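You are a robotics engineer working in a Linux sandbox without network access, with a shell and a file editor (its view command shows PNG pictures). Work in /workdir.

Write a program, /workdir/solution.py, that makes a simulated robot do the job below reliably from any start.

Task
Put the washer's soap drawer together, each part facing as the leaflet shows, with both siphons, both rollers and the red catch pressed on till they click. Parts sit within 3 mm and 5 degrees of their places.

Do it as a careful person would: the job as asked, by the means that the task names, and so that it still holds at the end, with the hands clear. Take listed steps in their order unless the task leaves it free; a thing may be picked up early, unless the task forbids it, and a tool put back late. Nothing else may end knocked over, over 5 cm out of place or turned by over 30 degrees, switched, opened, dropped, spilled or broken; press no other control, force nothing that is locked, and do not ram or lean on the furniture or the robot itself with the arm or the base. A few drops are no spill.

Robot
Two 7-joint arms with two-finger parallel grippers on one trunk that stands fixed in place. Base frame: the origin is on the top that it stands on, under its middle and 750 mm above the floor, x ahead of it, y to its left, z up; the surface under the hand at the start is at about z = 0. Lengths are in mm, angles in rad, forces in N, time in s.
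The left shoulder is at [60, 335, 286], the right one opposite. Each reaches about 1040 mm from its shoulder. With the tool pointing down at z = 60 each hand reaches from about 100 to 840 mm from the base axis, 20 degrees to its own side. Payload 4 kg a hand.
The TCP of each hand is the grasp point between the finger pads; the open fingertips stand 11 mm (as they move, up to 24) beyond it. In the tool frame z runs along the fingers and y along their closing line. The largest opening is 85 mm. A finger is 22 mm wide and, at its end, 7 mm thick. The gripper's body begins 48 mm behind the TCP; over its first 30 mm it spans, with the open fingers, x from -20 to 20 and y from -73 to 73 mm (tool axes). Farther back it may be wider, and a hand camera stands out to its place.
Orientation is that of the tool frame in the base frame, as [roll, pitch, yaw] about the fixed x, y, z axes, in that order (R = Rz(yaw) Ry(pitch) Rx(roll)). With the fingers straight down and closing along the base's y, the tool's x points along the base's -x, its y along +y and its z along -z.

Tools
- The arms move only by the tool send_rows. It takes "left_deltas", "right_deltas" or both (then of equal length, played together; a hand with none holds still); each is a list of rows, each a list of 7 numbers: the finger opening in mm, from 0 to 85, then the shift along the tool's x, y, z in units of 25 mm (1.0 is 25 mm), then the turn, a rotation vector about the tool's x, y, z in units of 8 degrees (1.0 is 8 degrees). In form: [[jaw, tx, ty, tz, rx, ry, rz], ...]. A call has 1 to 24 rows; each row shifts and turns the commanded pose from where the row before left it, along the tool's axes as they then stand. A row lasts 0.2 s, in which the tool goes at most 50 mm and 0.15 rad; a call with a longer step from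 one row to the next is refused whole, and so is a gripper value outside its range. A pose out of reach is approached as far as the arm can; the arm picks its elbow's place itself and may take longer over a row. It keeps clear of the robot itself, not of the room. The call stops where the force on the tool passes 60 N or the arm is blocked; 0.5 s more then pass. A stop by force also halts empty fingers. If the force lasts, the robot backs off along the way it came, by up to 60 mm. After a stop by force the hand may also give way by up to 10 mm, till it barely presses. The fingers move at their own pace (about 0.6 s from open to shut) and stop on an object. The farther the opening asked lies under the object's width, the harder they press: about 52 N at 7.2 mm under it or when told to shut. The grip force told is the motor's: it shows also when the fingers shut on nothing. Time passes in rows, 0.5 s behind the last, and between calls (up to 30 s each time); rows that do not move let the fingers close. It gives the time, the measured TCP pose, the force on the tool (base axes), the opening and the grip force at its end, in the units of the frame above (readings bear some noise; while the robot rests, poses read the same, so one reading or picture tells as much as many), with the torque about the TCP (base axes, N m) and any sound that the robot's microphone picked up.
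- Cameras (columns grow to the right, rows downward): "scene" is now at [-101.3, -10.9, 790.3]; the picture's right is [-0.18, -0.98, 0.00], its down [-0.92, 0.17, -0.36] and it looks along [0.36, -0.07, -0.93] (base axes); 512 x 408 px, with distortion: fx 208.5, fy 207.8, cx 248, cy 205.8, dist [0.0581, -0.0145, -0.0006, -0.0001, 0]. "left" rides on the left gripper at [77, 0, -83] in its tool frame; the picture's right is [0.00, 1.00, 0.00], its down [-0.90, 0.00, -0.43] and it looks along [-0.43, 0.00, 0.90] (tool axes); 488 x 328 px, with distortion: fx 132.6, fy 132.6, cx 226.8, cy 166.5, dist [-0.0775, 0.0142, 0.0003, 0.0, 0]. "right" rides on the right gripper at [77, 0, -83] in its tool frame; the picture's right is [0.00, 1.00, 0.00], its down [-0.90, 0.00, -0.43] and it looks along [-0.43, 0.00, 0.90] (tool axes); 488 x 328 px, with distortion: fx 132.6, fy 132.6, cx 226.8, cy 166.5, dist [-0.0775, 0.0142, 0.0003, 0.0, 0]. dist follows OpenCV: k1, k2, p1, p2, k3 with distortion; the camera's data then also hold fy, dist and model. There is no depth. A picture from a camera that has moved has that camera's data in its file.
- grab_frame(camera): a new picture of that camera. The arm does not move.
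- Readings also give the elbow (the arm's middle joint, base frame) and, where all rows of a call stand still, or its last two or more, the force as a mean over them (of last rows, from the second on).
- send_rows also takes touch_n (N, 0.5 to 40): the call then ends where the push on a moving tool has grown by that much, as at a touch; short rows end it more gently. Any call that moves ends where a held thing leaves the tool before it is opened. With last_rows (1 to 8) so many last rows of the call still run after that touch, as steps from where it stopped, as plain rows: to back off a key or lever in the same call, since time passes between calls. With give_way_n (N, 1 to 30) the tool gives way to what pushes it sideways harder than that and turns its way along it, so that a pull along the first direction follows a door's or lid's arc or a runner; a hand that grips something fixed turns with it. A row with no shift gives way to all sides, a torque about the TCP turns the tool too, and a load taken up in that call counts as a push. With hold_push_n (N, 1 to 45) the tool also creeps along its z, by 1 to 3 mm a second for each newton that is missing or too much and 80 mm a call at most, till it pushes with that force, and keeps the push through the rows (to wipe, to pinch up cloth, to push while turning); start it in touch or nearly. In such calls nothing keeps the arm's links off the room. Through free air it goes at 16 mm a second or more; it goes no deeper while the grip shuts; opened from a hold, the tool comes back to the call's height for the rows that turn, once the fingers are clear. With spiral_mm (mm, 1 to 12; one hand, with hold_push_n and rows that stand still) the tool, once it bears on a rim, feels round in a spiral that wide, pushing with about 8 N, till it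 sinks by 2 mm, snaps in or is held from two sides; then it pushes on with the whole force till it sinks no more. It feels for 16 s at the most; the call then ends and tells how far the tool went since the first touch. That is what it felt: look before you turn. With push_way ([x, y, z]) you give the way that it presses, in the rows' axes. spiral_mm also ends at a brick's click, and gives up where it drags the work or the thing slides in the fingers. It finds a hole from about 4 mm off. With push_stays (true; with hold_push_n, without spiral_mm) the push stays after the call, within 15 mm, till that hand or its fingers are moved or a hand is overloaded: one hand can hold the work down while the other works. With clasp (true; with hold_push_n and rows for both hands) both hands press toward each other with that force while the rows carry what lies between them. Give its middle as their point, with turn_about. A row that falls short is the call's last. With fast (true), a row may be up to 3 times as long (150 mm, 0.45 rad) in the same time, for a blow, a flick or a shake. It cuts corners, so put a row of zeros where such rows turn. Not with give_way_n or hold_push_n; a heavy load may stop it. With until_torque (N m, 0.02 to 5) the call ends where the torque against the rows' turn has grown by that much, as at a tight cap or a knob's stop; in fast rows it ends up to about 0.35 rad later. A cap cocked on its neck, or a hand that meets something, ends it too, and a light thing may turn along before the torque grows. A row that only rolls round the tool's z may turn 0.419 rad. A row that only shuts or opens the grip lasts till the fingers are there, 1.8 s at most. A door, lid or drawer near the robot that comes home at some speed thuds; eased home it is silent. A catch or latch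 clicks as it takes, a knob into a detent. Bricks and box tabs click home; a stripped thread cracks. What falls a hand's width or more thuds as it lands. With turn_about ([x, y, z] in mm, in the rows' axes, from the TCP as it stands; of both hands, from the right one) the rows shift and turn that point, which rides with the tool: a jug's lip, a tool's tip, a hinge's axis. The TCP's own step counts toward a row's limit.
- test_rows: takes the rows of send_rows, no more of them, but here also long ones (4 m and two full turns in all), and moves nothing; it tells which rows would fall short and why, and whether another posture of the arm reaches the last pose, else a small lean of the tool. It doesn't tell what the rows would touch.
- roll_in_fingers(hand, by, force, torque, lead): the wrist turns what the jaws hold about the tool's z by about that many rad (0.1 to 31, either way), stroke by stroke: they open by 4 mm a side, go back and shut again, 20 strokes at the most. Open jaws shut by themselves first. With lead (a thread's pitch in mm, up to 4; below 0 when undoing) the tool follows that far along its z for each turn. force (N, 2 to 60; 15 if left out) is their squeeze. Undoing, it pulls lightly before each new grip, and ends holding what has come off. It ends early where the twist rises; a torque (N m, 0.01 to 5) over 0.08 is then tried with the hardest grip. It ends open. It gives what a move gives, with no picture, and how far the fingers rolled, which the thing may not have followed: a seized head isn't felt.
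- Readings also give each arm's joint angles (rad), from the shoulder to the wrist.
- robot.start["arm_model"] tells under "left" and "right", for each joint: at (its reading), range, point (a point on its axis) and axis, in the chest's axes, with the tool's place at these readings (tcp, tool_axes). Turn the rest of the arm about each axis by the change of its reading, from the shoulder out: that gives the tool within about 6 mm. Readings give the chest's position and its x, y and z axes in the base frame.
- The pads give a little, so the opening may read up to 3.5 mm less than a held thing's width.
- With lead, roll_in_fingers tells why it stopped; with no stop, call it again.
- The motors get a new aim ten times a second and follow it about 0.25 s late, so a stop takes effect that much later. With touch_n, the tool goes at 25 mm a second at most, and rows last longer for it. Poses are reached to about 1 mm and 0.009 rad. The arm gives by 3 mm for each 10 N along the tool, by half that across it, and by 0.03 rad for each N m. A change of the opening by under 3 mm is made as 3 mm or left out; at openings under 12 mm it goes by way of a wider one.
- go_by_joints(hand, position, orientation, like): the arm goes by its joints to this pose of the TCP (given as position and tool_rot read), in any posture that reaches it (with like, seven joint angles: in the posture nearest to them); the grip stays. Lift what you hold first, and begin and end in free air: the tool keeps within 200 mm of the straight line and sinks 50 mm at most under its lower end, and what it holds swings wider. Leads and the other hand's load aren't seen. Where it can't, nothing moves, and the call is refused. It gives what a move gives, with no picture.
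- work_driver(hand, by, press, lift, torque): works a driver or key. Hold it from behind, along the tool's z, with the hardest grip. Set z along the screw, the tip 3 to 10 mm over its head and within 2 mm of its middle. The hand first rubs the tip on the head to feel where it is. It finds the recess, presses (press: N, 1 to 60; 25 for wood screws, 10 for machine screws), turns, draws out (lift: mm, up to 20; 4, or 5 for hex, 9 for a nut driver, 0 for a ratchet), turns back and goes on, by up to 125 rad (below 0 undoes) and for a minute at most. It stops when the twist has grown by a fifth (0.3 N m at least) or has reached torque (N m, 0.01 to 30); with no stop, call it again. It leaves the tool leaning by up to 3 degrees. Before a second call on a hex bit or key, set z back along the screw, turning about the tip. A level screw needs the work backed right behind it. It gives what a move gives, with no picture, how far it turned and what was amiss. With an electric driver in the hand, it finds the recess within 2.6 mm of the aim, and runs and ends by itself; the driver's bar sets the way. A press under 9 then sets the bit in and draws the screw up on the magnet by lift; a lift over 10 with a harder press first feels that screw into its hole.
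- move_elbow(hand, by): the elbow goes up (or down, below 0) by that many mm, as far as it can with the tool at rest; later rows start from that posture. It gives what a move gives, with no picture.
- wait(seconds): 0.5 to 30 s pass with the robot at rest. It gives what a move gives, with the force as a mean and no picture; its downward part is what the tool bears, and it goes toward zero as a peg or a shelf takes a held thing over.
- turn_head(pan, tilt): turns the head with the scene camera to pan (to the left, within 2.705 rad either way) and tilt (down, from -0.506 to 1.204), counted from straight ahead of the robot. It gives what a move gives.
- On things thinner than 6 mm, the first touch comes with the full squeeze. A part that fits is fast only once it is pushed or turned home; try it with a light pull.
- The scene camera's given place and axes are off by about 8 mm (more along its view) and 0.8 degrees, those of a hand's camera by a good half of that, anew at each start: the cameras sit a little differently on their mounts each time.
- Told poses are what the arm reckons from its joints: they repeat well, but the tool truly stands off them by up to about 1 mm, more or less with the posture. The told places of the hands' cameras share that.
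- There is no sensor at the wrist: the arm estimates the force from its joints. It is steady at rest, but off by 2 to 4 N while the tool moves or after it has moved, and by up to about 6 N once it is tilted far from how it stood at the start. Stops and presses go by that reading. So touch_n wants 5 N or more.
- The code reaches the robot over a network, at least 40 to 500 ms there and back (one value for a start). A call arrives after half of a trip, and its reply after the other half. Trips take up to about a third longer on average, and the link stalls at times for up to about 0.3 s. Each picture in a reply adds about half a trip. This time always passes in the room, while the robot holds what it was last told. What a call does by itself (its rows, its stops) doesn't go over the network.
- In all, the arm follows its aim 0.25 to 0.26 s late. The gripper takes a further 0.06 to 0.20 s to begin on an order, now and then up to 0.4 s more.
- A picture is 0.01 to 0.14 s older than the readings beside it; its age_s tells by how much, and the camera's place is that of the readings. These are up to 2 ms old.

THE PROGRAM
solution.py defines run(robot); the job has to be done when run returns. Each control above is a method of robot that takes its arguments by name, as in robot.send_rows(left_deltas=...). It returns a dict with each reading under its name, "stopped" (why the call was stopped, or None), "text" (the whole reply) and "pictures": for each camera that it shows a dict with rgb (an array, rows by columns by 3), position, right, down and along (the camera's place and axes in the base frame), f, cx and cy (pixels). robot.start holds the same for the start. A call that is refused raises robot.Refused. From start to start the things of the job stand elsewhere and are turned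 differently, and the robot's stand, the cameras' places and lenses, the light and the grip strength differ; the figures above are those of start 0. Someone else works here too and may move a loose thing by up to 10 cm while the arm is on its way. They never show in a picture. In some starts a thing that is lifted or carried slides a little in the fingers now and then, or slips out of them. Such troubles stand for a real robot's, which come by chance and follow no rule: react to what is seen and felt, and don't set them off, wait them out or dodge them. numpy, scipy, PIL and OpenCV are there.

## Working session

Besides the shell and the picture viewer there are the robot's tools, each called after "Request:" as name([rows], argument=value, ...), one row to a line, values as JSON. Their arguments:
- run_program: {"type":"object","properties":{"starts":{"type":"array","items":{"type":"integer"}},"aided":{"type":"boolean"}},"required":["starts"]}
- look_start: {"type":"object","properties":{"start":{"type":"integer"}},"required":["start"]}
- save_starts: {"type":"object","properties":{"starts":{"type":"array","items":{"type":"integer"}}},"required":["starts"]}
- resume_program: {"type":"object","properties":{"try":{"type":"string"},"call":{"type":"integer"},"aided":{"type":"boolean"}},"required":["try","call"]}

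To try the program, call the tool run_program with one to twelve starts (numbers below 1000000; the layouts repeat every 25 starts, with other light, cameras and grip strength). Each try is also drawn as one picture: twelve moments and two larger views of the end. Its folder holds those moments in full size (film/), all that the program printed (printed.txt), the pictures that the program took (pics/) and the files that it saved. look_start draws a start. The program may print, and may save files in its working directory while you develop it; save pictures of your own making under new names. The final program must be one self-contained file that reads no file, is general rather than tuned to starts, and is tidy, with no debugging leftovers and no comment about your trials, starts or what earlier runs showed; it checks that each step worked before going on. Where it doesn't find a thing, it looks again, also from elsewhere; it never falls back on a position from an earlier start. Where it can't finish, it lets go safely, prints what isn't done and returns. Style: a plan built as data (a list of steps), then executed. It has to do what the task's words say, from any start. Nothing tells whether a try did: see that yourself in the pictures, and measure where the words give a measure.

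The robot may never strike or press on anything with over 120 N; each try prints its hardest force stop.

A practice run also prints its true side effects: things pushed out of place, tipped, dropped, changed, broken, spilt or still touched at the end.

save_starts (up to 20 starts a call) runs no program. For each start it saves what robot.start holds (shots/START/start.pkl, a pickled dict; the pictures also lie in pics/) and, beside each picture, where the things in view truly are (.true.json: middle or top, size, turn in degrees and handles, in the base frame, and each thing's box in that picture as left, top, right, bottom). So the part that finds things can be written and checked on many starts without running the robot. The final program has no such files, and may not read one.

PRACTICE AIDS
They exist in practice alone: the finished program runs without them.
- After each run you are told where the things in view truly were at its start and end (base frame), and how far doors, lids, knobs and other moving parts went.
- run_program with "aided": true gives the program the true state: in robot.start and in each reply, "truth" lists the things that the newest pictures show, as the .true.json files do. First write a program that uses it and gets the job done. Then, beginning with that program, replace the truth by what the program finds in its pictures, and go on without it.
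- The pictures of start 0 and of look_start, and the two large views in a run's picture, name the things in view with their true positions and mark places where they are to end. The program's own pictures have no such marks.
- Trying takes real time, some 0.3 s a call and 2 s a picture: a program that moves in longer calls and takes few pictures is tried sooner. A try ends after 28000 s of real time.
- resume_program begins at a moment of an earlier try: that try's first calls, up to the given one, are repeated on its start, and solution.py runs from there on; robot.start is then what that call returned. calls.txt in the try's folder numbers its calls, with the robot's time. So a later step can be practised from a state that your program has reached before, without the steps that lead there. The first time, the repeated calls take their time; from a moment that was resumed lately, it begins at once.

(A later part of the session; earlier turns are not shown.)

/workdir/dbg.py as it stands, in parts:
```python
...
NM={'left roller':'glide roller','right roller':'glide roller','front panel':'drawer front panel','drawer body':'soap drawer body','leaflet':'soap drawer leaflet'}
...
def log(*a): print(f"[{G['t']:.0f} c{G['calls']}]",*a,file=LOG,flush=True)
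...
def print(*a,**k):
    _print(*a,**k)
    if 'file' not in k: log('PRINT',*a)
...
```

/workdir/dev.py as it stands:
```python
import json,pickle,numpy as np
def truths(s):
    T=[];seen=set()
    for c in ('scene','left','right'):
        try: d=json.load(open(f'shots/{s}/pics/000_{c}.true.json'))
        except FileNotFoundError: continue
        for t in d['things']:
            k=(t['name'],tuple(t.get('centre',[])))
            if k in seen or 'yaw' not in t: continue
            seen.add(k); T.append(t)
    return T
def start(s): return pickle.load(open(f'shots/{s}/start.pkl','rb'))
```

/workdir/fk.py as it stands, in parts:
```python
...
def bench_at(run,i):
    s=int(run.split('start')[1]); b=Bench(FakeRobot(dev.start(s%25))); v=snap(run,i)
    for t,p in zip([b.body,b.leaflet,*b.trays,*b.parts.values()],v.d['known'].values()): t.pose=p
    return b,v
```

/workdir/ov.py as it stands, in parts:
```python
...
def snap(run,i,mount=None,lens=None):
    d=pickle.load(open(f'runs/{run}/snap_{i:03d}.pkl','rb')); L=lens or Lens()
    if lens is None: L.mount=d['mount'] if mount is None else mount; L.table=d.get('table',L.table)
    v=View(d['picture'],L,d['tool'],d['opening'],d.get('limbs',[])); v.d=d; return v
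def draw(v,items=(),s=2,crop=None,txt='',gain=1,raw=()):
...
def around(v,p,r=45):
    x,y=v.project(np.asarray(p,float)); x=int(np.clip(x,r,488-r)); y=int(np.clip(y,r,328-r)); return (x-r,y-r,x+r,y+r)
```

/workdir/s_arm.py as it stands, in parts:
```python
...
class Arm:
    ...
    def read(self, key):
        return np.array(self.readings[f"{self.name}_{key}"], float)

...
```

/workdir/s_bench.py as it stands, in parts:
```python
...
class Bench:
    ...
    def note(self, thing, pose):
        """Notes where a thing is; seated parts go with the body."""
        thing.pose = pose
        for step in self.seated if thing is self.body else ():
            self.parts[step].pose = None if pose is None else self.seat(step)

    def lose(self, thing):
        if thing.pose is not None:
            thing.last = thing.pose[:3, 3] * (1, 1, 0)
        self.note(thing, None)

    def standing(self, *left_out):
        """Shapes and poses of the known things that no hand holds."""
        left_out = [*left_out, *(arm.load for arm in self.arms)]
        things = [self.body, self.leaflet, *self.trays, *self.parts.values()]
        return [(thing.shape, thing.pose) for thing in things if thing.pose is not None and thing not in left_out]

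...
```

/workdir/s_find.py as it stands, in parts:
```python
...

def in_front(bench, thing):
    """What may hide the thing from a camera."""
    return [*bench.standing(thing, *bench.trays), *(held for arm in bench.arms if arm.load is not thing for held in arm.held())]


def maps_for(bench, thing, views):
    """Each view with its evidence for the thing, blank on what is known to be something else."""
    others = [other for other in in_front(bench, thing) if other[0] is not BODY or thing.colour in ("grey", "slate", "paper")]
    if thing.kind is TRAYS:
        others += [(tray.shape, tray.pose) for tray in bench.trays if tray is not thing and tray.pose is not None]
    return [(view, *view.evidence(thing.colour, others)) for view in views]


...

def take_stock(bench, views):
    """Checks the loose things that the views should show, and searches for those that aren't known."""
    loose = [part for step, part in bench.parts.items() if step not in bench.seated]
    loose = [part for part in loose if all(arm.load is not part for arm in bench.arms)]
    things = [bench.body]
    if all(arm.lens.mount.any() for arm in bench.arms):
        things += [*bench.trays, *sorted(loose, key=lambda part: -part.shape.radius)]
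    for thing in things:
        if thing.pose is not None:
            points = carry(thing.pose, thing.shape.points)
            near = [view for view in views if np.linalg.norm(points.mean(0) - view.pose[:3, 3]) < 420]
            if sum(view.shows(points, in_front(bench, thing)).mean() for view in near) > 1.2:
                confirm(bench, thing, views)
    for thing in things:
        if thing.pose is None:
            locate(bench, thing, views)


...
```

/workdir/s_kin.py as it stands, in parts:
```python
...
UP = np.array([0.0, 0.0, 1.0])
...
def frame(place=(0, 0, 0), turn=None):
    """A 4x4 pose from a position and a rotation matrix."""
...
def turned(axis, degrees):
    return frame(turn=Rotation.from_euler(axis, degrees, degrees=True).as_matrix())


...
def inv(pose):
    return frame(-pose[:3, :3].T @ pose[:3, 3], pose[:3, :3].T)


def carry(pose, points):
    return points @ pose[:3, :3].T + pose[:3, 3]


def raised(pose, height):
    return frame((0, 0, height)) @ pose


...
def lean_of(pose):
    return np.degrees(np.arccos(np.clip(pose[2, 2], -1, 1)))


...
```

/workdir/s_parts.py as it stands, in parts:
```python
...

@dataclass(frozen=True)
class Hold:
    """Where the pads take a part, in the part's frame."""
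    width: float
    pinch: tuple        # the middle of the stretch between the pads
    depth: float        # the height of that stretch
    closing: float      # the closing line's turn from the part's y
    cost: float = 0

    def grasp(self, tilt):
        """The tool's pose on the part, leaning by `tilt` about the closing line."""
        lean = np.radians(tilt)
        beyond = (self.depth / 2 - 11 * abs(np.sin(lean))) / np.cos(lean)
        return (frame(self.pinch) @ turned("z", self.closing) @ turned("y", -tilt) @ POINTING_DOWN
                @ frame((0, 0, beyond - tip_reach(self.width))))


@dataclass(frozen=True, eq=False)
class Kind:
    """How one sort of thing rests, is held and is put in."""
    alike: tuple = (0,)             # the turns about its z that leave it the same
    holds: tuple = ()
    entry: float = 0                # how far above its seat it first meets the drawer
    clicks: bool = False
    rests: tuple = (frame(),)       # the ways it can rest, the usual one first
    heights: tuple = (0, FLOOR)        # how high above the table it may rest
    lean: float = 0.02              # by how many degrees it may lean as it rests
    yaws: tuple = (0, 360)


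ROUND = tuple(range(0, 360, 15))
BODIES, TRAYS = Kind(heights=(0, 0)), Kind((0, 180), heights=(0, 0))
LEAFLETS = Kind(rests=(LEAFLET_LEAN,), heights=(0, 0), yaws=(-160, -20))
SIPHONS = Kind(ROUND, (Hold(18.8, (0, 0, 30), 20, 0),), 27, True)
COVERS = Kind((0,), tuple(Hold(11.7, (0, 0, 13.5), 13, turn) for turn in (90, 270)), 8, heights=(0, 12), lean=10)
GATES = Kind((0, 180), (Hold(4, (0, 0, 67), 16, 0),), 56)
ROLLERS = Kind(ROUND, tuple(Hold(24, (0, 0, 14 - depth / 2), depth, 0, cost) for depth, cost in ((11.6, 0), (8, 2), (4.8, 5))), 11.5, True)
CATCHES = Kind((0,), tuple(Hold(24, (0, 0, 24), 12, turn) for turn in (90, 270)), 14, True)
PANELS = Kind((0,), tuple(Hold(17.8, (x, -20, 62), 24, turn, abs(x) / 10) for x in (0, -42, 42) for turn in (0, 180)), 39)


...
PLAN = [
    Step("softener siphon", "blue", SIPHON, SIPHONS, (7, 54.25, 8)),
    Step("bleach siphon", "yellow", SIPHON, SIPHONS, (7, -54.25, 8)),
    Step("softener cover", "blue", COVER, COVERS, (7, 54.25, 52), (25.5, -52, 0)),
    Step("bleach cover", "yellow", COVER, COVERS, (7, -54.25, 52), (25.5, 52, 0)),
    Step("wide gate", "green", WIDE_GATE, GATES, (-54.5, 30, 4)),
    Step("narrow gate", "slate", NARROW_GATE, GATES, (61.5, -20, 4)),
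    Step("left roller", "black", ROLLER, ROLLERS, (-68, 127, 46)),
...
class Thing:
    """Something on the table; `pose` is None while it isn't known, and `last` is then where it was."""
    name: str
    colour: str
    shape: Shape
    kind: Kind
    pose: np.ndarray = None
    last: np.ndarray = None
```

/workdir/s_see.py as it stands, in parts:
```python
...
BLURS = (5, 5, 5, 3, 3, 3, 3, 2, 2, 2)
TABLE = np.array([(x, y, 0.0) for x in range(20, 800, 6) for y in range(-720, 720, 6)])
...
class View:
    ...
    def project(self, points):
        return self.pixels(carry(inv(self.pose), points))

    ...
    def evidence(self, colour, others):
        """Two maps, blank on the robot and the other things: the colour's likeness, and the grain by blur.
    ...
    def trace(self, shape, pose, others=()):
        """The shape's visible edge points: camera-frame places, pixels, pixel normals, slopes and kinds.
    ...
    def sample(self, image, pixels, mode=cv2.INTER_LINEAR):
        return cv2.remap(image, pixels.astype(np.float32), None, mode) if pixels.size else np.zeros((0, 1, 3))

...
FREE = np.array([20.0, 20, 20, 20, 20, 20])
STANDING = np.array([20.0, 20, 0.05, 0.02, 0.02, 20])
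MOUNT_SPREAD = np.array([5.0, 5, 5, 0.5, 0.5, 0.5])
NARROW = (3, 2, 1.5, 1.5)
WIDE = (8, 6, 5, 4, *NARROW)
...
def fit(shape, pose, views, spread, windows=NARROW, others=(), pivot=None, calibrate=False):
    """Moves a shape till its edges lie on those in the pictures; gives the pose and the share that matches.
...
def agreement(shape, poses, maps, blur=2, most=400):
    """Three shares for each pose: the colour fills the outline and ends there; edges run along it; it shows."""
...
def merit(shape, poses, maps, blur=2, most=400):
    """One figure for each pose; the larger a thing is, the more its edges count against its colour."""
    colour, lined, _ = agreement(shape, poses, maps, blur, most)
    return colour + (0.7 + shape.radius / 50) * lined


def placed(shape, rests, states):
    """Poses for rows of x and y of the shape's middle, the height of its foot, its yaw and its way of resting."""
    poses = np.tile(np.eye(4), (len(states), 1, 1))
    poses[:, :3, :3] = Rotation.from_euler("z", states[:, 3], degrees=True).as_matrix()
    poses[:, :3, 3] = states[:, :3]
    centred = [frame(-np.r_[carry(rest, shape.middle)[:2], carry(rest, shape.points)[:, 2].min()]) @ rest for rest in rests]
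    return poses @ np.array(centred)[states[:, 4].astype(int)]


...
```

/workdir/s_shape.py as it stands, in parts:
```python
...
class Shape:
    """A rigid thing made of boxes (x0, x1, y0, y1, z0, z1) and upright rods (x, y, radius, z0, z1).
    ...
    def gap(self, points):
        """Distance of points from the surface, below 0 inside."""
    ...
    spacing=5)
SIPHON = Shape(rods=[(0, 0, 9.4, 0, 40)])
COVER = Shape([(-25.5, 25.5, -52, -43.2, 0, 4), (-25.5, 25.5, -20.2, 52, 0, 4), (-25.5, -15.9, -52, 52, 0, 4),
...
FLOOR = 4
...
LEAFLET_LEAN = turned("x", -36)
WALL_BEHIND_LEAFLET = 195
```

```bash
cd /workdir && cat ov.py fk.py sm.py mk.sh; ls runs; for d in runs/024_*; do echo $d; grep ^FELL $d/log.txt; done
```

```text
exec(''.join(open(f).read() for f in ('s_kin.py','s_shape.py','s_see.py','s_parts.py','s_arm.py','s_bench.py','s_find.py','s_job.py')))
import tools,glob,pickle,json,time
np.set_printoptions(suppress=True,precision=2,linewidth=170)
OFF={'soap drawer body':(0,4,30),'release catch':(0,-8,15),'drawer front panel':(0,-10.5,37),'glide roller':(0,0,7),'siphon':(0,0,20),'cover':(0,0,10),'gate':(0,0,37.5)}
NM={'left roller':'glide roller','right roller':'glide roller','front panel':'drawer front panel','drawer body':'soap drawer body','leaflet':'soap drawer leaflet'}
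def tp(t):
    if 'leaflet' in t['name']: return flat(*t['centre'][:2],0,t['yaw'])@frame((0,-96.5,0))@LEAFLET_LEAN
    o=[v for k,v in OFF.items() if k in t['name']]
    o=o[0] if o else (0,0,t['centre'][2])
    return flat(*t['centre'],t['yaw'])@frame(-np.array(o,float))
def P(p): return np.r_[p[:3,3],yaw_of(p),lean_of(p)]
def snap(run,i,mount=None,lens=None):
    d=pickle.load(open(f'runs/{run}/snap_{i:03d}.pkl','rb')); L=lens or Lens()
    if lens is None: L.mount=d['mount'] if mount is None else mount; L.table=d.get('table',L.table)
    v=View(d['picture'],L,d['tool'],d['opening'],d.get('limbs',[])); v.d=d; return v
def draw(v,items=(),s=2,crop=None,txt='',gain=1,raw=()):
    im=cv2.resize(np.clip(v.rgb[:,:,::-1]*gain,0,255).astype(np.uint8),None,fx=s,fy=s,interpolation=cv2.INTER_CUBIC)
    pts=[v.trace(sh,p)[1] for sh,p in items]
    for sh,p in raw:
        c=carry(inv(v.pose)@p,sh.points); pts.append(v.pixels(c[c[:,2]>15]))
    for q in pts:
        for x,y in (q+.5)*s-.5: cv2.circle(im,(int(round(x)),int(round(y))),0 if s<3 else 1,(0,255,0),-1)
    if crop: im=im[crop[1]*s:crop[3]*s,crop[0]*s:crop[2]*s].copy()
    cv2.putText(im,txt,(5,20),0,.6,(0,255,255),2); return im
def around(v,p,r=45):
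    x,y=v.project(np.asarray(p,float)); x=int(np.clip(x,r,488-r)); y=int(np.clip(y,r,328-r)); return (x-r,y-r,x+r,y+r)
from ov import *
import dev
class FakeRobot:
    class Refused(Exception): pass
    def __init__(s,start): s.start=start
def bench_at(run,i):
    s=int(run.split('start')[1]); b=Bench(FakeRobot(dev.start(s%25))); v=snap(run,i)
    for t,p in zip([b.body,b.leaflet,*b.trays,*b.parts.values()],v.d['known'].values()): t.pose=p
    return b,v
"""sm.py RUN... : per insert one token line; plus all oddities"""
import sys,re,glob
for pat in sys.argv[1:]:
  for d in sorted(glob.glob(f'runs/{pat}*')):
    try: L=open(d+'/log.txt').read().split('\n')
    except FileNotFoundError: continue
    ins=[];odd=[];last=None
    for l in L:
        if '>> insert' in l: ins.append(''.join(w[0] for w in l.split('insert ')[1].split()[:2])+':')
        if 'spiral' in l and ins:
            m=re.search(r'touch: \[(.*?)\]',l); ins[-1]+='S('+(m.group(1).replace(' ','') if m else '')+')'
        if '>> press' in l: ins[-1]+='P'
        if 'heard' in l and ins: ins[-1]+='*' if 'snap' in l else '!'
        if ('PRINT' in l and 'sim ' not in l and 'PRINT done' not in l and 'TRUTH OK' not in l) or '~~' in l or ' NO ' in l or ('<<<<' in l and ' c0]' not in l) or 'REFUSED' in l or ('stopped' in l and 'TOUCH' not in l and 'sank' not in l) or ('heard' in l and 'snap' not in l):
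            k=re.sub(r'[-\d. ]+',' ',l)
            if k not in [o[0] for o in odd]: odd.append([k,l,1])
            else: [o for o in odd if o[0]==k][0][2]+=1
    print(d[5:],' '.join(ins))
    for k,l,n in odd[:12]: print('    ',re.sub(r'\s+',' ',l)[:215],f'x{n}' if n>1 else '')
cat s_kin.py s_shape.py s_see.py s_parts.py s_arm.py s_bench.py s_find.py s_job.py dbg.py > solution.py
002_start1
004_start0
005_start20
006_start0
007_start1
008_start1
008_start24
009_start1
010_start16
011_start16
012_start16
013_start0
013_start1
013_start18
013_start3
013_start4
013_start5
013_start6
013_start8
014_start0
014_start13
014_start2
014_start21
015_start0
016_start0
017_start0
018_start0
018_start13
018_start2
018_start21
019_start10
019_start11
019_start12
019_start14
019_start15
019_start17
019_start19
019_start2
019_start21
019_start22
019_start7
019_start9
020_start19
021_start14
021_start15
021_start19
021_start2
022_start25
022_start26
022_start27
022_start28
022_start29
022_start30
022_start31
022_start33
022_start38
022_start40
022_start43
022_start48
023_start27
024_start0
024_start1
024_start11
024_start12
024_start3
024_start5
024_start6
024_start8
runs/024_start0
FELL wide gate v 44 48 51 [324.0, 61.0, 2.0] tilt 90 [0.0, 4.0] body - off 0
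FELL narrow gate v 56 60 63 [345.0, -22.0, 2.0] tilt 90 [0.0, 4.0] body - off 0
FELL left roller v 68 72 75 [437.0, -157.0, 7.0] tilt 0 [0.0, 14.0] body - off 0
FELL right roller v 80 84 87 [356.0, -266.0, 7.0] tilt 0 [0.0, 14.0] body [ 94. 138.] off 0
FELL front panel v 95 99 102 [193.0, -115.0, 78.0] tilt 90 [60.0, 97.0] body [ -1. -63.] off 0
runs/024_start1
FELL softener siphon v 20 24 27 [333.0, -32.0, 24.0] tilt 0 [4.0, 44.0] body [  1. -93.] off 0
FELL bleach siphon v 32 36 39 [326.0, 34.0, 10.0] tilt 90 [-3.0, 23.0] body - off 0
FELL softener cover v 44 48 51 [379.0, 113.0, 21.0] tilt 12 [0.0, 42.0] body - off 0
FELL bleach cover v 56 60 63 [270.0, 120.0, 10.0] tilt 0 [0.0, 20.0] body - off 0
FELL wide gate v 68 72 75 [474.0, 237.0, 10.0] tilt 99 [-2.0, 22.0] body - off 0
FELL narrow gate v 80 84 87 [460.0, 85.0, 2.0] tilt 90 [0.0, 4.0] body - off 0
FELL left roller v 92 96 99 [336.0, -291.0, 7.0] tilt 0 [0.0, 14.0] body - off 0
FELL right roller v 104 108 111 [219.0, -310.0, 13.0] tilt 141 [-3.0, 29.0] body - off 0
FELL release catch v 116 120 123 [376.0, -269.0, 7.0] tilt 56 [-13.0, 27.0] body [-104.  123.] off 0
FELL front panel v 128 132 135 [376.0, -405.0, 45.0] tilt 2 [4.0, 86.0] body - off 0
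runs/024_start11
FELL softener siphon v 20 24 27 [348.0, 104.0, 9.0] tilt 90 [-2.0, 21.0] body - off 0
FELL bleach siphon v 32 36 39 [323.0, 192.0, 24.0] tilt 0 [4.0, 44.0] body - off 0
FELL softener cover v 44 48 51 [496.0, 74.0, 12.0] tilt 140 [-12.0, 35.0] body - off 0
FELL bleach cover v 56 60 63 [390.0, 49.0, 10.0] tilt 0 [0.0, 20.0] body - off 0
FELL wide gate v 68 72 75 [448.0, 83.0, 38.0] tilt 0 [0.0, 75.0] body - off 0
FELL narrow gate v 80 84 87 [573.0, 157.0, 2.0] tilt 90 [0.0, 4.0] body - off 0
FELL left roller v 92 96 99 [523.0, -179.0, 12.0] tilt 90 [-4.0, 28.0] body - off 0
FELL right roller v 104 108 111 [394.0, -302.0, 15.0] tilt 21 [4.0, 26.0] body - off 0
FELL release catch v 116 120 123 [443.0, -220.0, 12.0] tilt 90 [0.0, 24.0] body - off 0
FELL front panel v 128 132 135 [283.0, -193.0, 60.0] tilt 90 [41.0, 78.0] body [ 77. -39.] off 0
runs/024_start12
FELL softener siphon v 20 24 27 [427.0, 185.0, 10.0] tilt 90 [-1.0, 20.0] body - off 0
FELL bleach siphon v 32 36 39 [395.0, 55.0, 10.0] tilt 90 [-4.0, 23.0] body - off 0
FELL softener cover v 44 48 51 [391.0, 101.0, 12.0] tilt 140 [-12.0, 35.0] body - off 0
FELL bleach cover v 56 60 63 [255.0, 135.0, 10.0] tilt 0 [0.0, 20.0] body - off 0
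FELL wide gate v 68 72 75 [367.0, 46.0, 2.0] tilt 90 [0.0, 4.0] body - off 0
FELL narrow gate v 80 84 87 [320.0, 66.0, 5.0] tilt 94 [0.0, 11.0] body - off 0
FELL left roller v 92 96 99 [379.0, -242.0, 7.0] tilt 0 [0.0, 14.0] body - off 0
FELL right roller v 104 108 111 [379.0, -242.0, 7.0] tilt 0 [0.0, 14.0] body - off 0
FELL release catch v 116 120 123 [401.0, -237.0, 12.0] tilt 90 [0.0, 24.0] body - off 0
FELL front panel v 128 132 134 [256.0, -150.0, 60.0] tilt 90 [41.0, 78.0] body [68. 14.] off 0
runs/024_start3
FELL wide gate v 48 52 55 [355.0, -17.0, 62.0] tilt 90 [60.0, 64.0] body [ 78. -42.] off 0
FELL narrow gate v 60 64 67 [392.0, 316.0, 18.0] tilt 84 [8.0, 27.0] body - off 0
FELL left roller v 72 76 79 [304.0, -245.0, 7.0] tilt 0 [0.0, 14.0] body - off 0
FELL right roller v 84 88 91 [368.0, -212.0, 7.0] tilt 0 [0.0, 14.0] body - off 0
FELL release catch v 96 100 103 [367.0, -210.0, 12.0] tilt 90 [0.0, 24.0] body - off 0
FELL front panel v 108 112 115 [432.0, -243.0, 44.0] tilt 4 [-1.0, 89.0] body - off 0
runs/024_start5
FELL softener siphon v 20 24 27 [409.0, -107.0, 24.0] tilt 180 [4.0, 44.0] body [-45.  98.] off 0
FELL bleach siphon v 32 36 39 [232.0, 148.0, 24.0] tilt 0 [4.0, 44.0] body - off 0
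FELL softener cover v 44 48 51 [345.0, 206.0, 24.0] tilt 3 [12.0, 37.0] body - off 0
FELL bleach cover v 56 60 63 [294.0, 71.0, 21.0] tilt 5 [5.0, 36.0] body - off 0
FELL wide gate v 68 72 75 [415.0, 161.0, 42.0] tilt 0 [4.0, 79.0] body - off 0
FELL narrow gate v 80 84 87 [438.0, -11.0, 4.0] tilt 90 [0.0, 9.0] body - off 0
FELL left roller v 92 96 99 [475.0, -100.0, 12.0] tilt 90 [-3.0, 27.0] body - off 0
FELL right roller v 104 108 111 [239.0, -413.0, 11.0] tilt 0 [4.0, 18.0] body - off 0
FELL release catch v 116 120 123 [415.0, -400.0, 19.0] tilt 0 [4.0, 34.0] body - off 0
FELL front panel v 128 132 135 [354.0, -498.0, 41.0] tilt 0 [4.0, 78.0] body - off 0
runs/024_start6
FELL softener siphon v 17 21 24 [336.0, -47.0, 14.0] tilt 90 [1.0, 26.0] body [-62.  63.] off 0
FELL bleach siphon v 29 33 36 [273.0, 13.0, 10.0] tilt 90 [-2.0, 21.0] body - off 0
FELL softener cover v 41 45 48 [390.0, 65.0, 10.0] tilt 0 [0.0, 20.0] body - off 0
FELL wide gate v 58 62 65 [313.0, 44.0, 6.0] tilt 90 [0.0, 12.0] body - off 0
FELL left roller v 72 76 79 [433.0, -215.0, 7.0] tilt 0 [0.0, 14.0] body - off 0
FELL right roller v 84 88 91 [377.0, -216.0, 7.0] tilt 0 [0.0, 14.0] body - off 0
FELL release catch v 96 100 103 [377.0, -280.0, 7.0] tilt 56 [-13.0, 27.0] body - off 0
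FELL front panel v 108 112 115 [112.0, -212.0, 24.0] tilt 98 [0.0, 47.0] body - off 0
runs/024_start8
FELL wide gate v 48 52 55 [351.0, 31.0, 2.0] tilt 90 [0.0, 4.0] body - off 0
FELL narrow gate v 60 64 67 [405.0, 147.0, 8.0] tilt 98 [0.0, 16.0] body - off 0
FELL left roller v 72 76 79 [323.0, -219.0, 7.0] tilt 180 [0.0, 14.0] body - off 0
FELL right roller v 84 88 91 [304.0, -226.0, 12.0] tilt 90 [-4.0, 29.0] body - off 0
FELL release catch v 96 100 103 [446.0, -446.0, 12.0] tilt 90 [0.0, 24.0] body - off 0
FELL front panel v 111 115 115 [87.0, -12.0, 38.0] tilt 49 [0.0, 76.0] body - off 0
```

```bash
cd /workdir && mkdir -p bak5 && cp s_*.py dbg.py bak5/ && cat > fell.py <<'EOF'
"""cases of fallen parts from the drop data"""
from fk import *
import re
def cases():
    out=[]
    for d in sorted(glob.glob('runs/024_*')):
        for l in open(d+'/log.txt'):
            m=re.match(r'FELL (.*) v (\d+) (\d+) (\d+) \[(.*?)\] tilt (\d+)',l)
            if m: out.append((d[5:],m[1],int(m[2]),int(m[3]),int(m[4]),np.array(eval(m[5])),int(m[6])))
    return out
def setup(c,which):
    run,name,a,b,e,centre,tilt=c
    ids=range(a,b-1) if which=='far' else range(b,e)
    if not len(ids): return None
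    bench,v=bench_at(run,ids[0]); views=[snap(run,i) for i in ids]
    for w in views: w.lens=views[0].lens
    step=[s for s in PLAN if s.name==name][0]; part=bench.parts[step]
    ts=[t for t in views[-1].d['truth'] if NM.get(name,name) in t['name']]
    t=min(ts,key=lambda t:np.linalg.norm(t['centre']-centre)) if ts else dict(centre=centre,tilt=tilt)
    return bench,step,part,views,t
if __name__=='__main__':
    cs=cases(); print(len(cs))
    ims=[]
    for c in cs:
        if 'siphon' in c[1]:
            b,s,p,views,t=setup(c,'near')
            ims.append(np.vstack([draw(v,s=3,crop=around(v,t['centre'],24),txt=f"{c[0][9:]} t{t['tilt']}" if k==0 else '') for k,v in enumerate((views*3)[:3])]))
    cv2.imwrite('o.png',np.hstack(ims))
EOF
OMP_NUM_THREADS=1 python fell.py
```

```text
65
```

View /workdir/o.png

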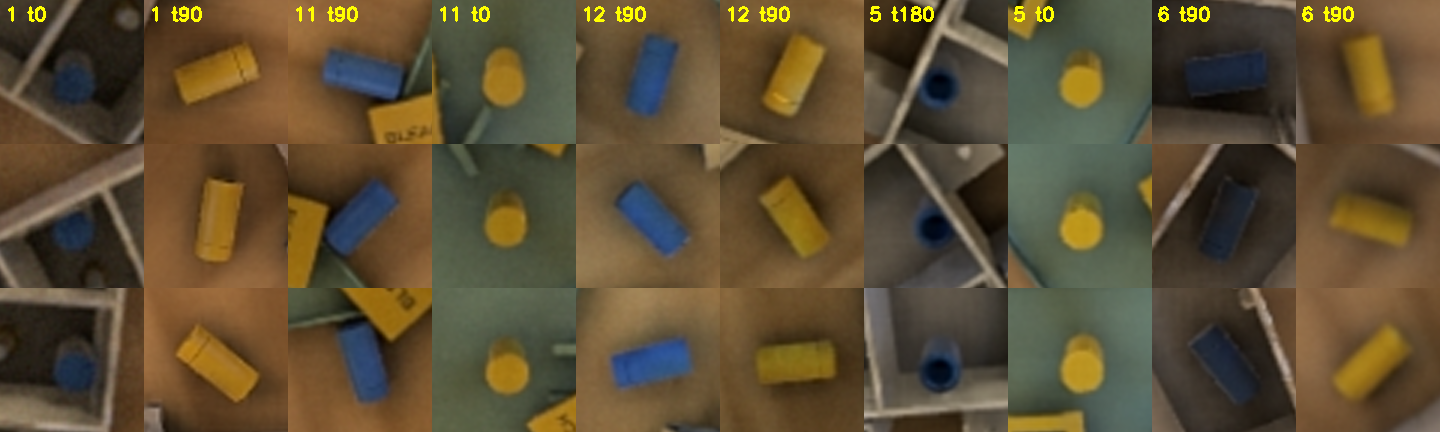

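```bash
cd /workdir && python - <<'EOF'
import re
def sub(f,a,b,n=1):
    s=open(f).read(); assert s.count(a)>=1,(f,a); open(f,'w').write(s.replace(a,b) if n==0 else s.replace(a,b,n))
# shapes
sub('s_shape.py','SIPHON = Shape(rods=[(0, 0, 9.4, 0, 40)])','WIDE_SIPHON, NARROW_SIPHON = (Shape(rods=[(0, 0, 9.4, 0, 40)], bores=[(0, 0, bore, 0, -1)]) for bore in (6.3, 5))')
sub('s_parts.py','"blue", SIPHON,','"blue", WIDE_SIPHON,'); sub('s_parts.py','"yellow", SIPHON,','"yellow", NARROW_SIPHON,')
# search with one rest
s=open('s_see.py').read(); i=s.index('def placed(')
s=s[:i]+'''def placed(shape, rest, states):
    """Poses for rows of x and y of the shape's middle, the height of its foot and its yaw."""
    poses = np.tile(np.eye(4), (len(states), 1, 1))
    poses[:, :3, :3] = Rotation.from_euler("z", states[:, 3], degrees=True).as_matrix()
    poses[:, :3, 3] = states[:, :3]
    return poses @ frame(-np.r_[carry(rest, shape.middle)[:2], carry(rest, shape.points)[:, 2].min()]) @ rest


def search(shape, maps, rest, heights, ground, yaws, count):
    """The likeliest few poses of a shape that rests above the ground points, with its foot within the heights."""
    chance = np.random.default_rng(0)
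    above = ground + (0, 0, np.mean(heights) + np.ptp(carry(rest, shape.points)[:, 2]) / 2)
    votes = sum(view.sample(likeness, view.project(above)[:, None])[:, 0] for view, likeness, _ in maps)
    votes = np.maximum(votes / votes.max(initial=0.1), 0).astype(float) ** 2 + 0.002
    spots = chance.choice(ground[:, :2], 1200 * count, p=votes / votes.sum())
    states = np.c_[spots, chance.uniform(*heights, len(spots)), chance.uniform(*yaws, len(spots))]
    scores = merit(shape, placed(shape, rest, states), maps, BLURS[0], 50)
    states = distinct(states[np.argsort(-scores)], shape.radius / 5, 15 * count)
    for stride, blur in zip(np.geomspace(0.25, 0.03, len(BLURS)), BLURS):
        steps = chance.normal(size=(len(states), 14, 4)) * stride * (20 + shape.radius / 3, 20 + shape.radius / 3, 12, 50)
        steps[:, 0] = 0
        tries = states[:, None] + steps
        tries[..., 2] = np.clip(tries[..., 2], *heights)
        scores = merit(shape, placed(shape, rest, tries.reshape(-1, 4)), maps, blur, 150).reshape(len(states), -1)
        states = tries[np.arange(len(states)), scores.argmax(1)][np.argsort(-scores.max(1))]
        states = distinct(states, shape.radius / 8, max(2 * count, int(0.8 * len(states))))
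    return list(placed(shape, rest, states[:count]))


def distinct(states, distance, count):
    """The first so many states that differ from those before them."""
    keys = np.c_[states[:, :2] / distance, np.cos(np.radians(states[:, 3])) * 3, np.sin(np.radians(states[:, 3])) * 3]
    kept, free = [], np.ones(len(states), bool)
    while free.any() and len(kept) < count:
        kept.append(free.argmax())
        free &= np.linalg.norm(keys - keys[kept[-1]], axis=1) > 1
    return states[kept]
'''
open('s_see.py','w').write(s)

s=open('s_parts.py').read(); i=s.index('@dataclass(frozen=True, eq=False)\nclass Kind'); j=s.index('@dataclass(frozen=True)\nclass Step')
s=s[:i]+'''@dataclass(frozen=True)
class Pinch:
    """Where the pads can take a part that has fallen, in the part's frame."""
    width: float
    place: tuple
    closing: tuple = (1, 0, 0)


@dataclass(frozen=True, eq=False)
class Kind:
    """How one sort of thing rests, is held and is put in."""
    alike: tuple = (0,)             # the turns about its z that leave it the same
    holds: tuple = ()
    entry: float = 0                # how far above its seat it first meets the drawer
    clicks: bool = False
    rests: tuple = (frame(),)       # the usual way it rests, then those it can fall into
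    heights: tuple = (0, FLOOR)     # how high above the table it usually rests
    lean: float = 0.02              # by how many degrees it may then lean
    yaws: tuple = (0, 360)
    pinches: tuple = ()


def rests(**turns):
    """Upright, and turned by the given angles about the given axes."""
    return (frame(), *(turned(axis, angle) for axis, angles in turns.items() for angle in angles))


def gates(width):
    return Kind((0, 180), (Hold(4, (0, 0, 67), 16, 0),), 56, rests=rests(x=(90,)),
                pinches=(Pinch(width, (0, 0, 38)), Pinch(26, (0, 0, 68))))


ROUND = tuple(range(0, 360, 15))
BODIES, TRAYS = Kind(heights=(0, 0)), Kind((0, 180), heights=(0, 0))
LEAFLETS = Kind(rests=(LEAFLET_LEAN,), heights=(0, 0), yaws=(-160, -20))
SIPHONS = Kind(ROUND, (Hold(18.8, (0, 0, 30), 20, 0),), 27, True, rests(x=(90, 180)),
               pinches=(*(Pinch(18.8, (0, 0, z)) for z in (12, 28)), Pinch(40, (0, 0, 20), (0, 0, 1))))
COVERS = Kind((0,), tuple(Hold(11.7, (0, 0, 13.5), 13, turn) for turn in (90, 270)), 8, False, rests(y=(140, -140)), (0, 12), 10,
              pinches=(Pinch(11.7, (0, 0, 14)),))
ROLLERS = Kind(ROUND, tuple(Hold(24, (0, 0, 14 - depth / 2), depth, 0, cost) for depth, cost in ((11.6, 0), (8, 2), (4.8, 5))),
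               11.5, True, rests(x=(90,)), pinches=(Pinch(24, (0, 0, 9)),))
CATCHES = Kind((0,), tuple(Hold(24, (0, 0, 24), 12, turn) for turn in (90, 270)), 14, True, rests(x=(56, -90, 180), y=(90, -90)),
               pinches=(Pinch(24, (0, 0, 20)), Pinch(27.6, (0, -7.8, 27), (0, 1, 0))))
PANELS = Kind((0,), tuple(Hold(17.8, (x, -20, 62), 24, turn, abs(x) / 10) for x in (0, -42, 42) for turn in (0, 180)), 39, False,
              rests(x=(90, -90, 180)), pinches=(Pinch(17.8, (0, -20, 62), (0, 1, 0)), *(Pinch(16, (x, 0, 40)) for x in (-68, 68))))


'''+s[j:]
s=s.replace('WIDE_GATE, GATES','WIDE_GATE, gates(64)').replace('NARROW_GATE, GATES','NARROW_GATE, gates(50)')
s=s.replace('''    last: np.ndarray = None
''','''    last: np.ndarray = None
    upset: bool = False             # whether it may lie in any way
''')
open('s_parts.py','w').write(s)

s=open('s_find.py').read(); i=s.index('def maps_for('); j=s.index('def take_stock(')
s=s[:i]+'''def maps_for(bench, thing, views, ignoring=()):
    """Each view with its evidence for the thing, blank on what is known to be something else."""
    if thing.colour not in ("grey", "slate", "paper"):
        ignoring = [bench.body, *ignoring]
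    others = in_front(bench, thing, *ignoring)
    if thing.kind is TRAYS:
        others += [(tray.shape, tray.pose) for tray in bench.trays if tray is not thing and tray.pose is not None]
    return [(view, *view.evidence(thing.colour, others)) for view in views]


def levelled(bench, thing, pose):
    """The nearest pose in which the thing can rest."""
    kind, middle = thing.kind, frame(carry(pose, thing.shape.middle))
    if kind.lean < 1 or thing.upset:
        ups = [(pose @ turned("z", turn))[:3, :3] @ rest[2, :3] for rest in kind.rests for turn in kind.alike]
        pose = middle @ frame(turn=Rotation.align_vectors(UP, max(ups, key=lambda up: up[2]))[0].as_matrix()) @ inv(middle) @ pose
    foot = carry(pose, thing.shape.points)[:, 2].min()
    low, high = kind.heights
    if (high == FLOOR or thing.upset) and all(tray.pose is not None for tray in bench.trays):
        bases = [base for base in (*bench.trays, bench.body) if base.pose is not None]
        low = high = FLOOR * any(base.shape.gap(carry(inv(base.pose), middle[:3, 3]) * (1, 1, 0)) < 1 for base in bases)
    return raised(pose, np.clip(foot, low, high) - foot)


def refine(bench, thing, pose, views, windows, askew=False):
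    """Fits a thing to the pictures, from a pose near its own; unless it may be askew, it is taken to rest."""
    kind, others = thing.kind, in_front(bench, thing)
    if askew:
        return fit(thing.shape, pose, views, FREE, windows, others)
    pose = levelled(bench, thing, pose)
    spread = STANDING if thing.upset else np.array([20, 20, 0.05 + np.ptp(kind.heights) ** 2 / 32, kind.lean, kind.lean, 20])
    if not all(view.lens.mount.any() for view in views):
        spread = np.maximum(spread, MOUNT_SPREAD)
    pose, support = fit(thing.shape, pose, views, spread, windows, others, frame(carry(pose, thing.shape.middle)))
    return levelled(bench, thing, pose), support


def convincing(thing, pose, support, maps):
    """Whether a fitted pose is borne out well enough; large things go by their edges alone."""
    colour, lined, shown = (share[0] for share in agreement(thing.shape, pose[None], maps))
    if thing.kind in (BODIES, LEAFLETS):
        exact = thing.kind is BODIES and all(view.lens.mount.any() for view, *_ in maps)
        return support > (0.65 if exact else 0.35) and lined > (0.25 if thing.kind is BODIES else 0.33) * shown > 0.03
    return shown > 0.15 and (support > 0.5 and colour > 0.3 * shown or support > 0.85 and colour > -0.1 * shown)


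def about_middle(thing, pose, turn):
    """The pose turned about the thing's middle, in the base's axes."""
    middle = frame(carry(pose, thing.shape.middle))
    return middle @ turn @ inv(middle) @ pose


def locate(bench, thing, views):
    """Searches the views for a thing, and notes its pose if they show it."""
    kind, shape = thing.kind, thing.shape
    maps, ground = maps_for(bench, thing, views), TABLE
    if thing is bench.leaflet:
        ground = ground[np.abs(np.linalg.norm(ground - bench.body.pose[:3, 3], axis=1) - 310) < 120]
    elif bench.leaflet.pose is not None:
        x, y, _ = carry(LEAFLET_LEAN @ inv(bench.leaflet.pose), ground).T
        ground = ground[y < np.where(np.abs(x) < 210, 0, WALL_BEHIND_LEAFLET)]
    poses = search(shape, maps, kind.rests[0], kind.heights, ground, kind.yaws, 5)
    if len(kind.alike) == 1 and kind.yaws == (0, 360):
        poses += [about_middle(thing, pose, turned("z", 180)) for pose in poses[:2]]
    fits = [refine(bench, thing, pose, views, WIDE[1:]) for pose in poses]
    merits = merit(shape, np.array([pose for pose, _ in fits]), maps) + [support for _, support in fits]
    pose, support = fits[merits.argmax()]
    if convincing(thing, pose, support, maps):
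        bench.note(thing, pose)


def confirm(bench, thing, views):
    """Refines a thing's pose from views that show it; loses it if it isn't there. Tells whether it still is."""
    pose, support = max((refine(bench, thing, thing.pose, views, windows) for windows in (NARROW, WIDE)), key=lambda fit: fit[1])
    if convincing(thing, pose, support, maps_for(bench, thing, views)):
        bench.note(thing, pose)
    else:
        bench.lose(thing)
    return thing.pose is not None


'''+s[j:]
s=s.replace('''def in_front(bench, thing):
    """What may hide the thing from a camera."""
    return [*bench.standing(thing, *bench.trays), *(held''','''def in_front(bench, thing, *ignoring):
    """What may hide the thing from a camera."""
    return [*bench.standing(thing, *bench.trays, *ignoring), *(held''')
open('s_find.py','w').write(s)
EOF
cat > f1.py <<'EOF'
from fell import *
import sys
which=sys.argv[1]; pat=sys.argv[2] if len(sys.argv)>2 else ''
out=[]
for c in cases():
    if not re.search(pat,c[0]+c[1]): continue
    r=setup(c,which)
    if r is None: continue
    bench,step,thing,views,t=r; thing.pose=None; thing.upset=True; kind,shape=thing.kind,thing.shape
    t0=time.time()
    dull=("grey","slate","black")
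    ign=[p for p in bench.parts.values() if p.colour!=thing.colour and not(p.colour in dull and thing.colour in dull)]
    maps=maps_for(bench,thing,views,ign); open_maps=maps_for(bench,thing,views,[bench.body,*ign])
    loc=np.abs(carry(inv(bench.body.pose),TABLE)); over=TABLE[(loc<(100,120,1)).all(1)]
    poses=[(p,0) for rest in kind.rests for p in search(shape,maps,rest,(0,12),TABLE,kind.yaws,2)]
    poses+=[(p,1) for rest in kind.rests for p in search(shape,open_maps,rest,(40,60),over,kind.yaws,1)]
    t1=time.time()
    rows=[]
    for p,hi in poses:
        for askew in (False,True):
            if hi and not askew: continue
            q,s=refine(bench,thing,p,views,WIDE[1:],askew); m=open_maps if hi else maps
            col,lin,sh=(x[0] for x in agreement(shape,q[None],m)); n=sum(len(v.trace(shape,q,in_front(bench,thing))[0]) for v in views)
            rows.append(dict(pose=q,sup=s,col=col,lin=lin,sh=sh,n=n,hi=hi,askew=askew,mer=merit(shape,q[None],m)[0],d=np.linalg.norm(carry(q,shape.middle)-t['centre']),dt=abs(lean_of(q)-t['tilt'])))
    out.append((c,t,rows))
    b=max(rows,key=lambda r:r['mer']+r['sup']-.15*r['askew']); g=min(rows,key=lambda r:r['d']+r['dt']/5)
    f=lambda r:f"{'H' if r['hi'] else ' '}{'A' if r['askew'] else ' '} d{r['d']:5.1f} dt{r['dt']:4.0f} s{r['sup']:.2f} c{r['col']/max(r['sh'],.01):5.2f} l{r['lin']/max(r['sh'],.01):.2f} sh{r['sh']:.2f} m{r['mer']:.2f}"
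    ok=b['d']<4 and (b['dt']<7 or 'roller' in c[1] and abs(lean_of(b['pose'])-180+t['tilt'])<7)
    print(c[0][9:].rjust(2),c[1][:14].ljust(14),f"t{t['tilt']:3d} z{t['centre'][2]:3.0f}",f(b),'' if ok else '| '+f(g),flush=True)
pickle.dump(out,open(f'f1_{which}.pkl','wb'))
EOF
time (OMP_NUM_THREADS=1 python f1.py far > f1a.txt 2>&1 & OMP_NUM_THREADS=1 python f1.py near > f1b.txt 2>&1; wait); cat f1b.txt
```

```text
 0 wide gate      t 90 z  2    d  0.8 dt   0 s0.93 c 1.48 l0.79 sh1.00 m2.81 
 0 narrow gate    t 90 z  2    d  1.6 dt   0 s0.97 c 1.38 l0.60 sh1.00 m2.34 
 0 left roller    t  0 z  7    d  1.5 dt   0 s0.97 c 0.91 l0.77 sh1.00 m1.67 
 0 right roller   t  0 z  7    d  1.4 dt   0 s0.94 c 0.88 l0.61 sh1.00 m1.48 
 0 front panel    t 90 z 78 HA d  1.4 dt   0 s0.88 c 0.81 l0.72 sh0.91 m2.67 
 1 softener sipho t  0 z 24    d  1.1 dt   0 s0.88 c 0.53 l0.69 sh1.00 m1.32 
 1 bleach siphon  t 90 z 10  A d  8.2 dt   6 s0.51 c 0.64 l0.50 sh1.00 m1.21 |    d  5.4 dt   0 s0.51 c 0.58 l0.40 sh1.00 m1.04
 1 softener cover t 12 z 21  A d 17.1 dt 155 s0.98 c 1.50 l0.80 sh1.00 m3.00 |  A d  1.1 dt   0 s0.98 c 1.50 l0.79 sh1.00 m2.98
 1 bleach cover   t  0 z 10    d  1.0 dt   0 s0.97 c 1.16 l0.80 sh1.00 m2.65 
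 1 wide gate      t 99 z 10  A d  1.2 dt   1 s0.97 c 1.16 l0.75 sh1.00 m2.42 
 1 narrow gate    t 90 z  2    d  1.4 dt   0 s0.95 c 1.34 l0.60 sh1.00 m2.30 
 1 left roller    t  0 z  7    d  0.4 dt   0 s0.80 c 0.60 l0.51 sh1.00 m1.10 
 1 right roller   t141 z 13    d  6.1 dt 141 s0.91 c 1.04 l0.60 sh1.00 m1.62 |    d  4.4 dt  51 s0.53 c 0.81 l0.29 sh1.00 m1.09
 1 release catch  t 56 z  7    d  0.8 dt   0 s0.84 c 0.72 l0.45 sh1.00 m1.23 
 1 front panel    t  2 z 45  A d  0.8 dt   0 s0.93 c 1.33 l0.72 sh0.95 m3.27 
11 softener sipho t 90 z  9    d  0.8 dt   0 s0.93 c 1.12 l0.52 sh1.00 m1.71 
11 bleach siphon  t  0 z 24    d  0.8 dt   0 s1.00 c 1.08 l0.89 sh1.00 m2.10 
11 softener cover t140 z 12    d  0.4 dt   0 s0.81 c 1.46 l0.80 sh1.00 m2.95 
11 bleach cover   t  0 z 10    d  0.5 dt   0 s0.94 c 1.09 l0.79 sh1.00 m2.57 
11 wide gate      t  0 z 38    d  0.9 dt   0 s0.99 c 0.85 l0.62 sh1.00 m1.89 
11 narrow gate    t 90 z  2    d  0.4 dt   0 s0.92 c 1.26 l0.61 sh1.00 m2.24 
11 left roller    t 90 z 12    d  5.2 dt  90 s0.48 c 0.92 l0.48 sh1.00 m1.38 |    d  0.9 dt   0 s0.59 c 0.82 l0.14 sh0.99 m0.95
11 right roller   t 21 z 15  A d  0.7 dt   1 s0.96 c 1.32 l0.62 sh1.00 m1.93 
11 release catch  t 90 z 12    d  0.7 dt   0 s0.88 c 0.81 l0.50 sh1.00 m1.39 
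11 front panel    t 90 z 60 HA d  1.6 dt   0 s0.99 c 1.09 l0.72 sh0.95 m3.05 
12 softener sipho t 90 z 10    d  0.8 dt   0 s0.99 c 1.18 l0.57 sh1.00 m1.83 
12 bleach siphon  t 90 z 10    d  4.8 dt   0 s0.51 c 0.48 l0.61 sh1.00 m1.18 |    d  4.8 dt   0 s0.51 c 0.48 l0.61 sh1.00 m1.18
12 softener cover t140 z 12    d  1.0 dt   0 s0.93 c 1.41 l0.76 sh0.98 m2.78 
12 bleach cover   t  0 z 10    d  0.7 dt   0 s0.96 c 1.13 l0.81 sh1.00 m2.64 
12 wide gate      t 90 z  2    d  1.1 dt   0 s0.95 c 1.39 l0.78 sh1.00 m2.71 
12 narrow gate    t 94 z  5    d  3.1 dt   4 s0.95 c 1.09 l0.60 sh1.00 m2.05 
12 left roller    t  0 z  7    d  1.6 dt   0 s0.97 c 1.39 l0.80 sh1.00 m2.18 
12 right roller   t  0 z  7    d  1.8 dt   0 s0.98 c 1.39 l0.81 sh1.00 m2.18 
12 release catch  t 90 z 12    d  1.4 dt   0 s0.78 c 0.76 l0.42 sh1.00 m1.25 
12 front panel    t 90 z 60 HA d 33.0 dt   3 s0.62 c 0.85 l0.33 sh0.89 m1.63 | HA d 33.0 dt   3 s0.62 c 0.85 l0.33 sh0.89 m1.63
 3 wide gate      t 90 z 62 HA d  2.0 dt   1 s0.94 c 1.35 l0.78 sh1.00 m2.66 
 3 narrow gate    t 84 z 18  A d  1.2 dt   1 s0.97 c 1.24 l0.53 sh1.00 m2.09 
 3 left roller    t  0 z  7    d  0.8 dt   0 s0.98 c 1.40 l0.81 sh1.00 m2.19 
 3 right roller   t  0 z  7    d 71.1 dt   0 s1.00 c 1.32 l0.74 sh1.00 m2.04 |  A d  4.5 dt  74 s0.59 c 0.84 l0.38 sh1.00 m1.21
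 3 release catch  t 90 z 12    d  1.0 dt   0 s0.89 c 0.80 l0.48 sh1.00 m1.36 
 3 front panel    t  4 z 44  A d  0.4 dt   1 s0.93 c 1.21 l0.67 sh0.88 m2.78 
 5 softener sipho t180 z 24    d  3.5 dt 180 s0.76 c 0.17 l0.39 sh1.00 m0.62 |    d  3.4 dt   0 s0.65 c 0.20 l0.41 sh1.00 m0.66
 5 bleach siphon  t  0 z 24    d  0.7 dt   0 s0.97 c 1.00 l0.91 sh1.00 m2.04 
 5 softener cover t  3 z 24  A d 16.9 dt 173 s0.96 c 1.18 l0.76 sh1.00 m2.61 |  A d  1.0 dt   0 s0.97 c 1.11 l0.76 sh1.00 m2.52
 5 bleach cover   t  5 z 21  A d 16.0 dt 170 s0.89 c 1.35 l0.83 sh1.00 m2.90 |  A d  1.4 dt   0 s0.98 c 1.27 l0.82 sh1.00 m2.80
 5 wide gate      t  0 z 42    d175.1 dt  90 s0.82 c 1.34 l0.74 sh0.75 m1.93 |    d144.7 dt   0 s0.33 c 0.73 l0.14 sh0.69 m0.67
 5 narrow gate    t 90 z  4    d  2.8 dt   0 s0.91 c 1.24 l0.60 sh1.00 m2.21 
 5 left roller    t 90 z 12    d127.5 dt   0 s0.59 c 0.29 l0.65 sh1.00 m0.93 | HA d 73.7 dt  12 s0.56 c 0.62 l0.48 sh1.00 m1.10
 5 right roller   t  0 z 11    d169.4 dt   0 s0.98 c 1.31 l0.73 sh0.85 m1.73 |    d169.4 dt   0 s0.97 c 1.32 l0.73 sh0.85 m1.73
 5 release catch  t  0 z 19    d279.3 dt  56 s0.71 c 0.62 l0.34 sh0.29 m0.30 |    d256.7 dt   0 s0.58 c 0.53 l0.12 sh0.30 m0.20
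 5 front panel    t  0 z 41 HA d291.7 dt  86 s0.28 c 1.12 l0.35 sh0.47 m1.01 |  A d234.4 dt  89 s0.48 c 0.78 l0.28 sh0.44 m0.70
 6 softener sipho t 90 z 14    d  0.8 dt   0 s0.90 c 0.91 l0.36 sh1.00 m1.32 
 6 bleach siphon  t 90 z 10  A d 11.9 dt  79 s0.62 c 0.74 l0.17 sh1.00 m0.93 |    d  6.4 dt   0 s0.44 c 0.50 l0.38 sh1.00 m0.94
 6 softener cover t  0 z 10    d  0.3 dt   0 s0.94 c 1.50 l0.79 sh1.00 m2.98 
 6 wide gate      t 90 z  6    d  4.1 dt   0 s0.90 c 1.34 l0.75 sh1.00 m2.60 |  A d  1.4 dt   1 s0.97 c 1.36 l0.75 sh1.00 m2.63
 6 left roller    t  0 z  7    d  0.4 dt   0 s1.00 c 0.94 l0.78 sh1.00 m1.70 
 6 right roller   t  0 z  7    d 55.8 dt   0 s0.99 c 0.99 l0.74 sh1.00 m1.71 |    d 55.7 dt   0 s0.99 c 0.98 l0.74 sh1.00 m1.71
 6 release catch  t 56 z  7    d  0.4 dt   0 s0.86 c 0.81 l0.54 sh1.00 m1.44 
 6 front panel    t 98 z 24  A d 19.4 dt   1 s0.98 c 1.27 l0.65 sh1.00 m3.17 |  A d  1.0 dt   0 s0.93 c 1.10 l0.67 sh1.00 m3.06
 8 wide gate      t 90 z  2    d  1.4 dt   0 s0.99 c 1.45 l0.80 sh1.00 m2.78 
 8 narrow gate    t 98 z  8  A d  1.6 dt   1 s0.98 c 1.27 l0.59 sh1.00 m2.22 
 8 left roller    t180 z  7    d  1.1 dt 180 s0.98 c 0.67 l0.49 sh1.00 m1.15 
 8 right roller   t 90 z 12    d 47.0 dt  90 s0.90 c 0.80 l0.55 sh1.00 m1.34 |    d 46.1 dt   0 s0.52 c 0.71 l0.40 sh1.00 m1.10
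 8 release catch  t 90 z 12    d  0.6 dt   0 s0.91 c 0.78 l0.44 sh1.00 m1.29 
real	2m18.729s
user	4m24.240s
sys	0m5.836s
```

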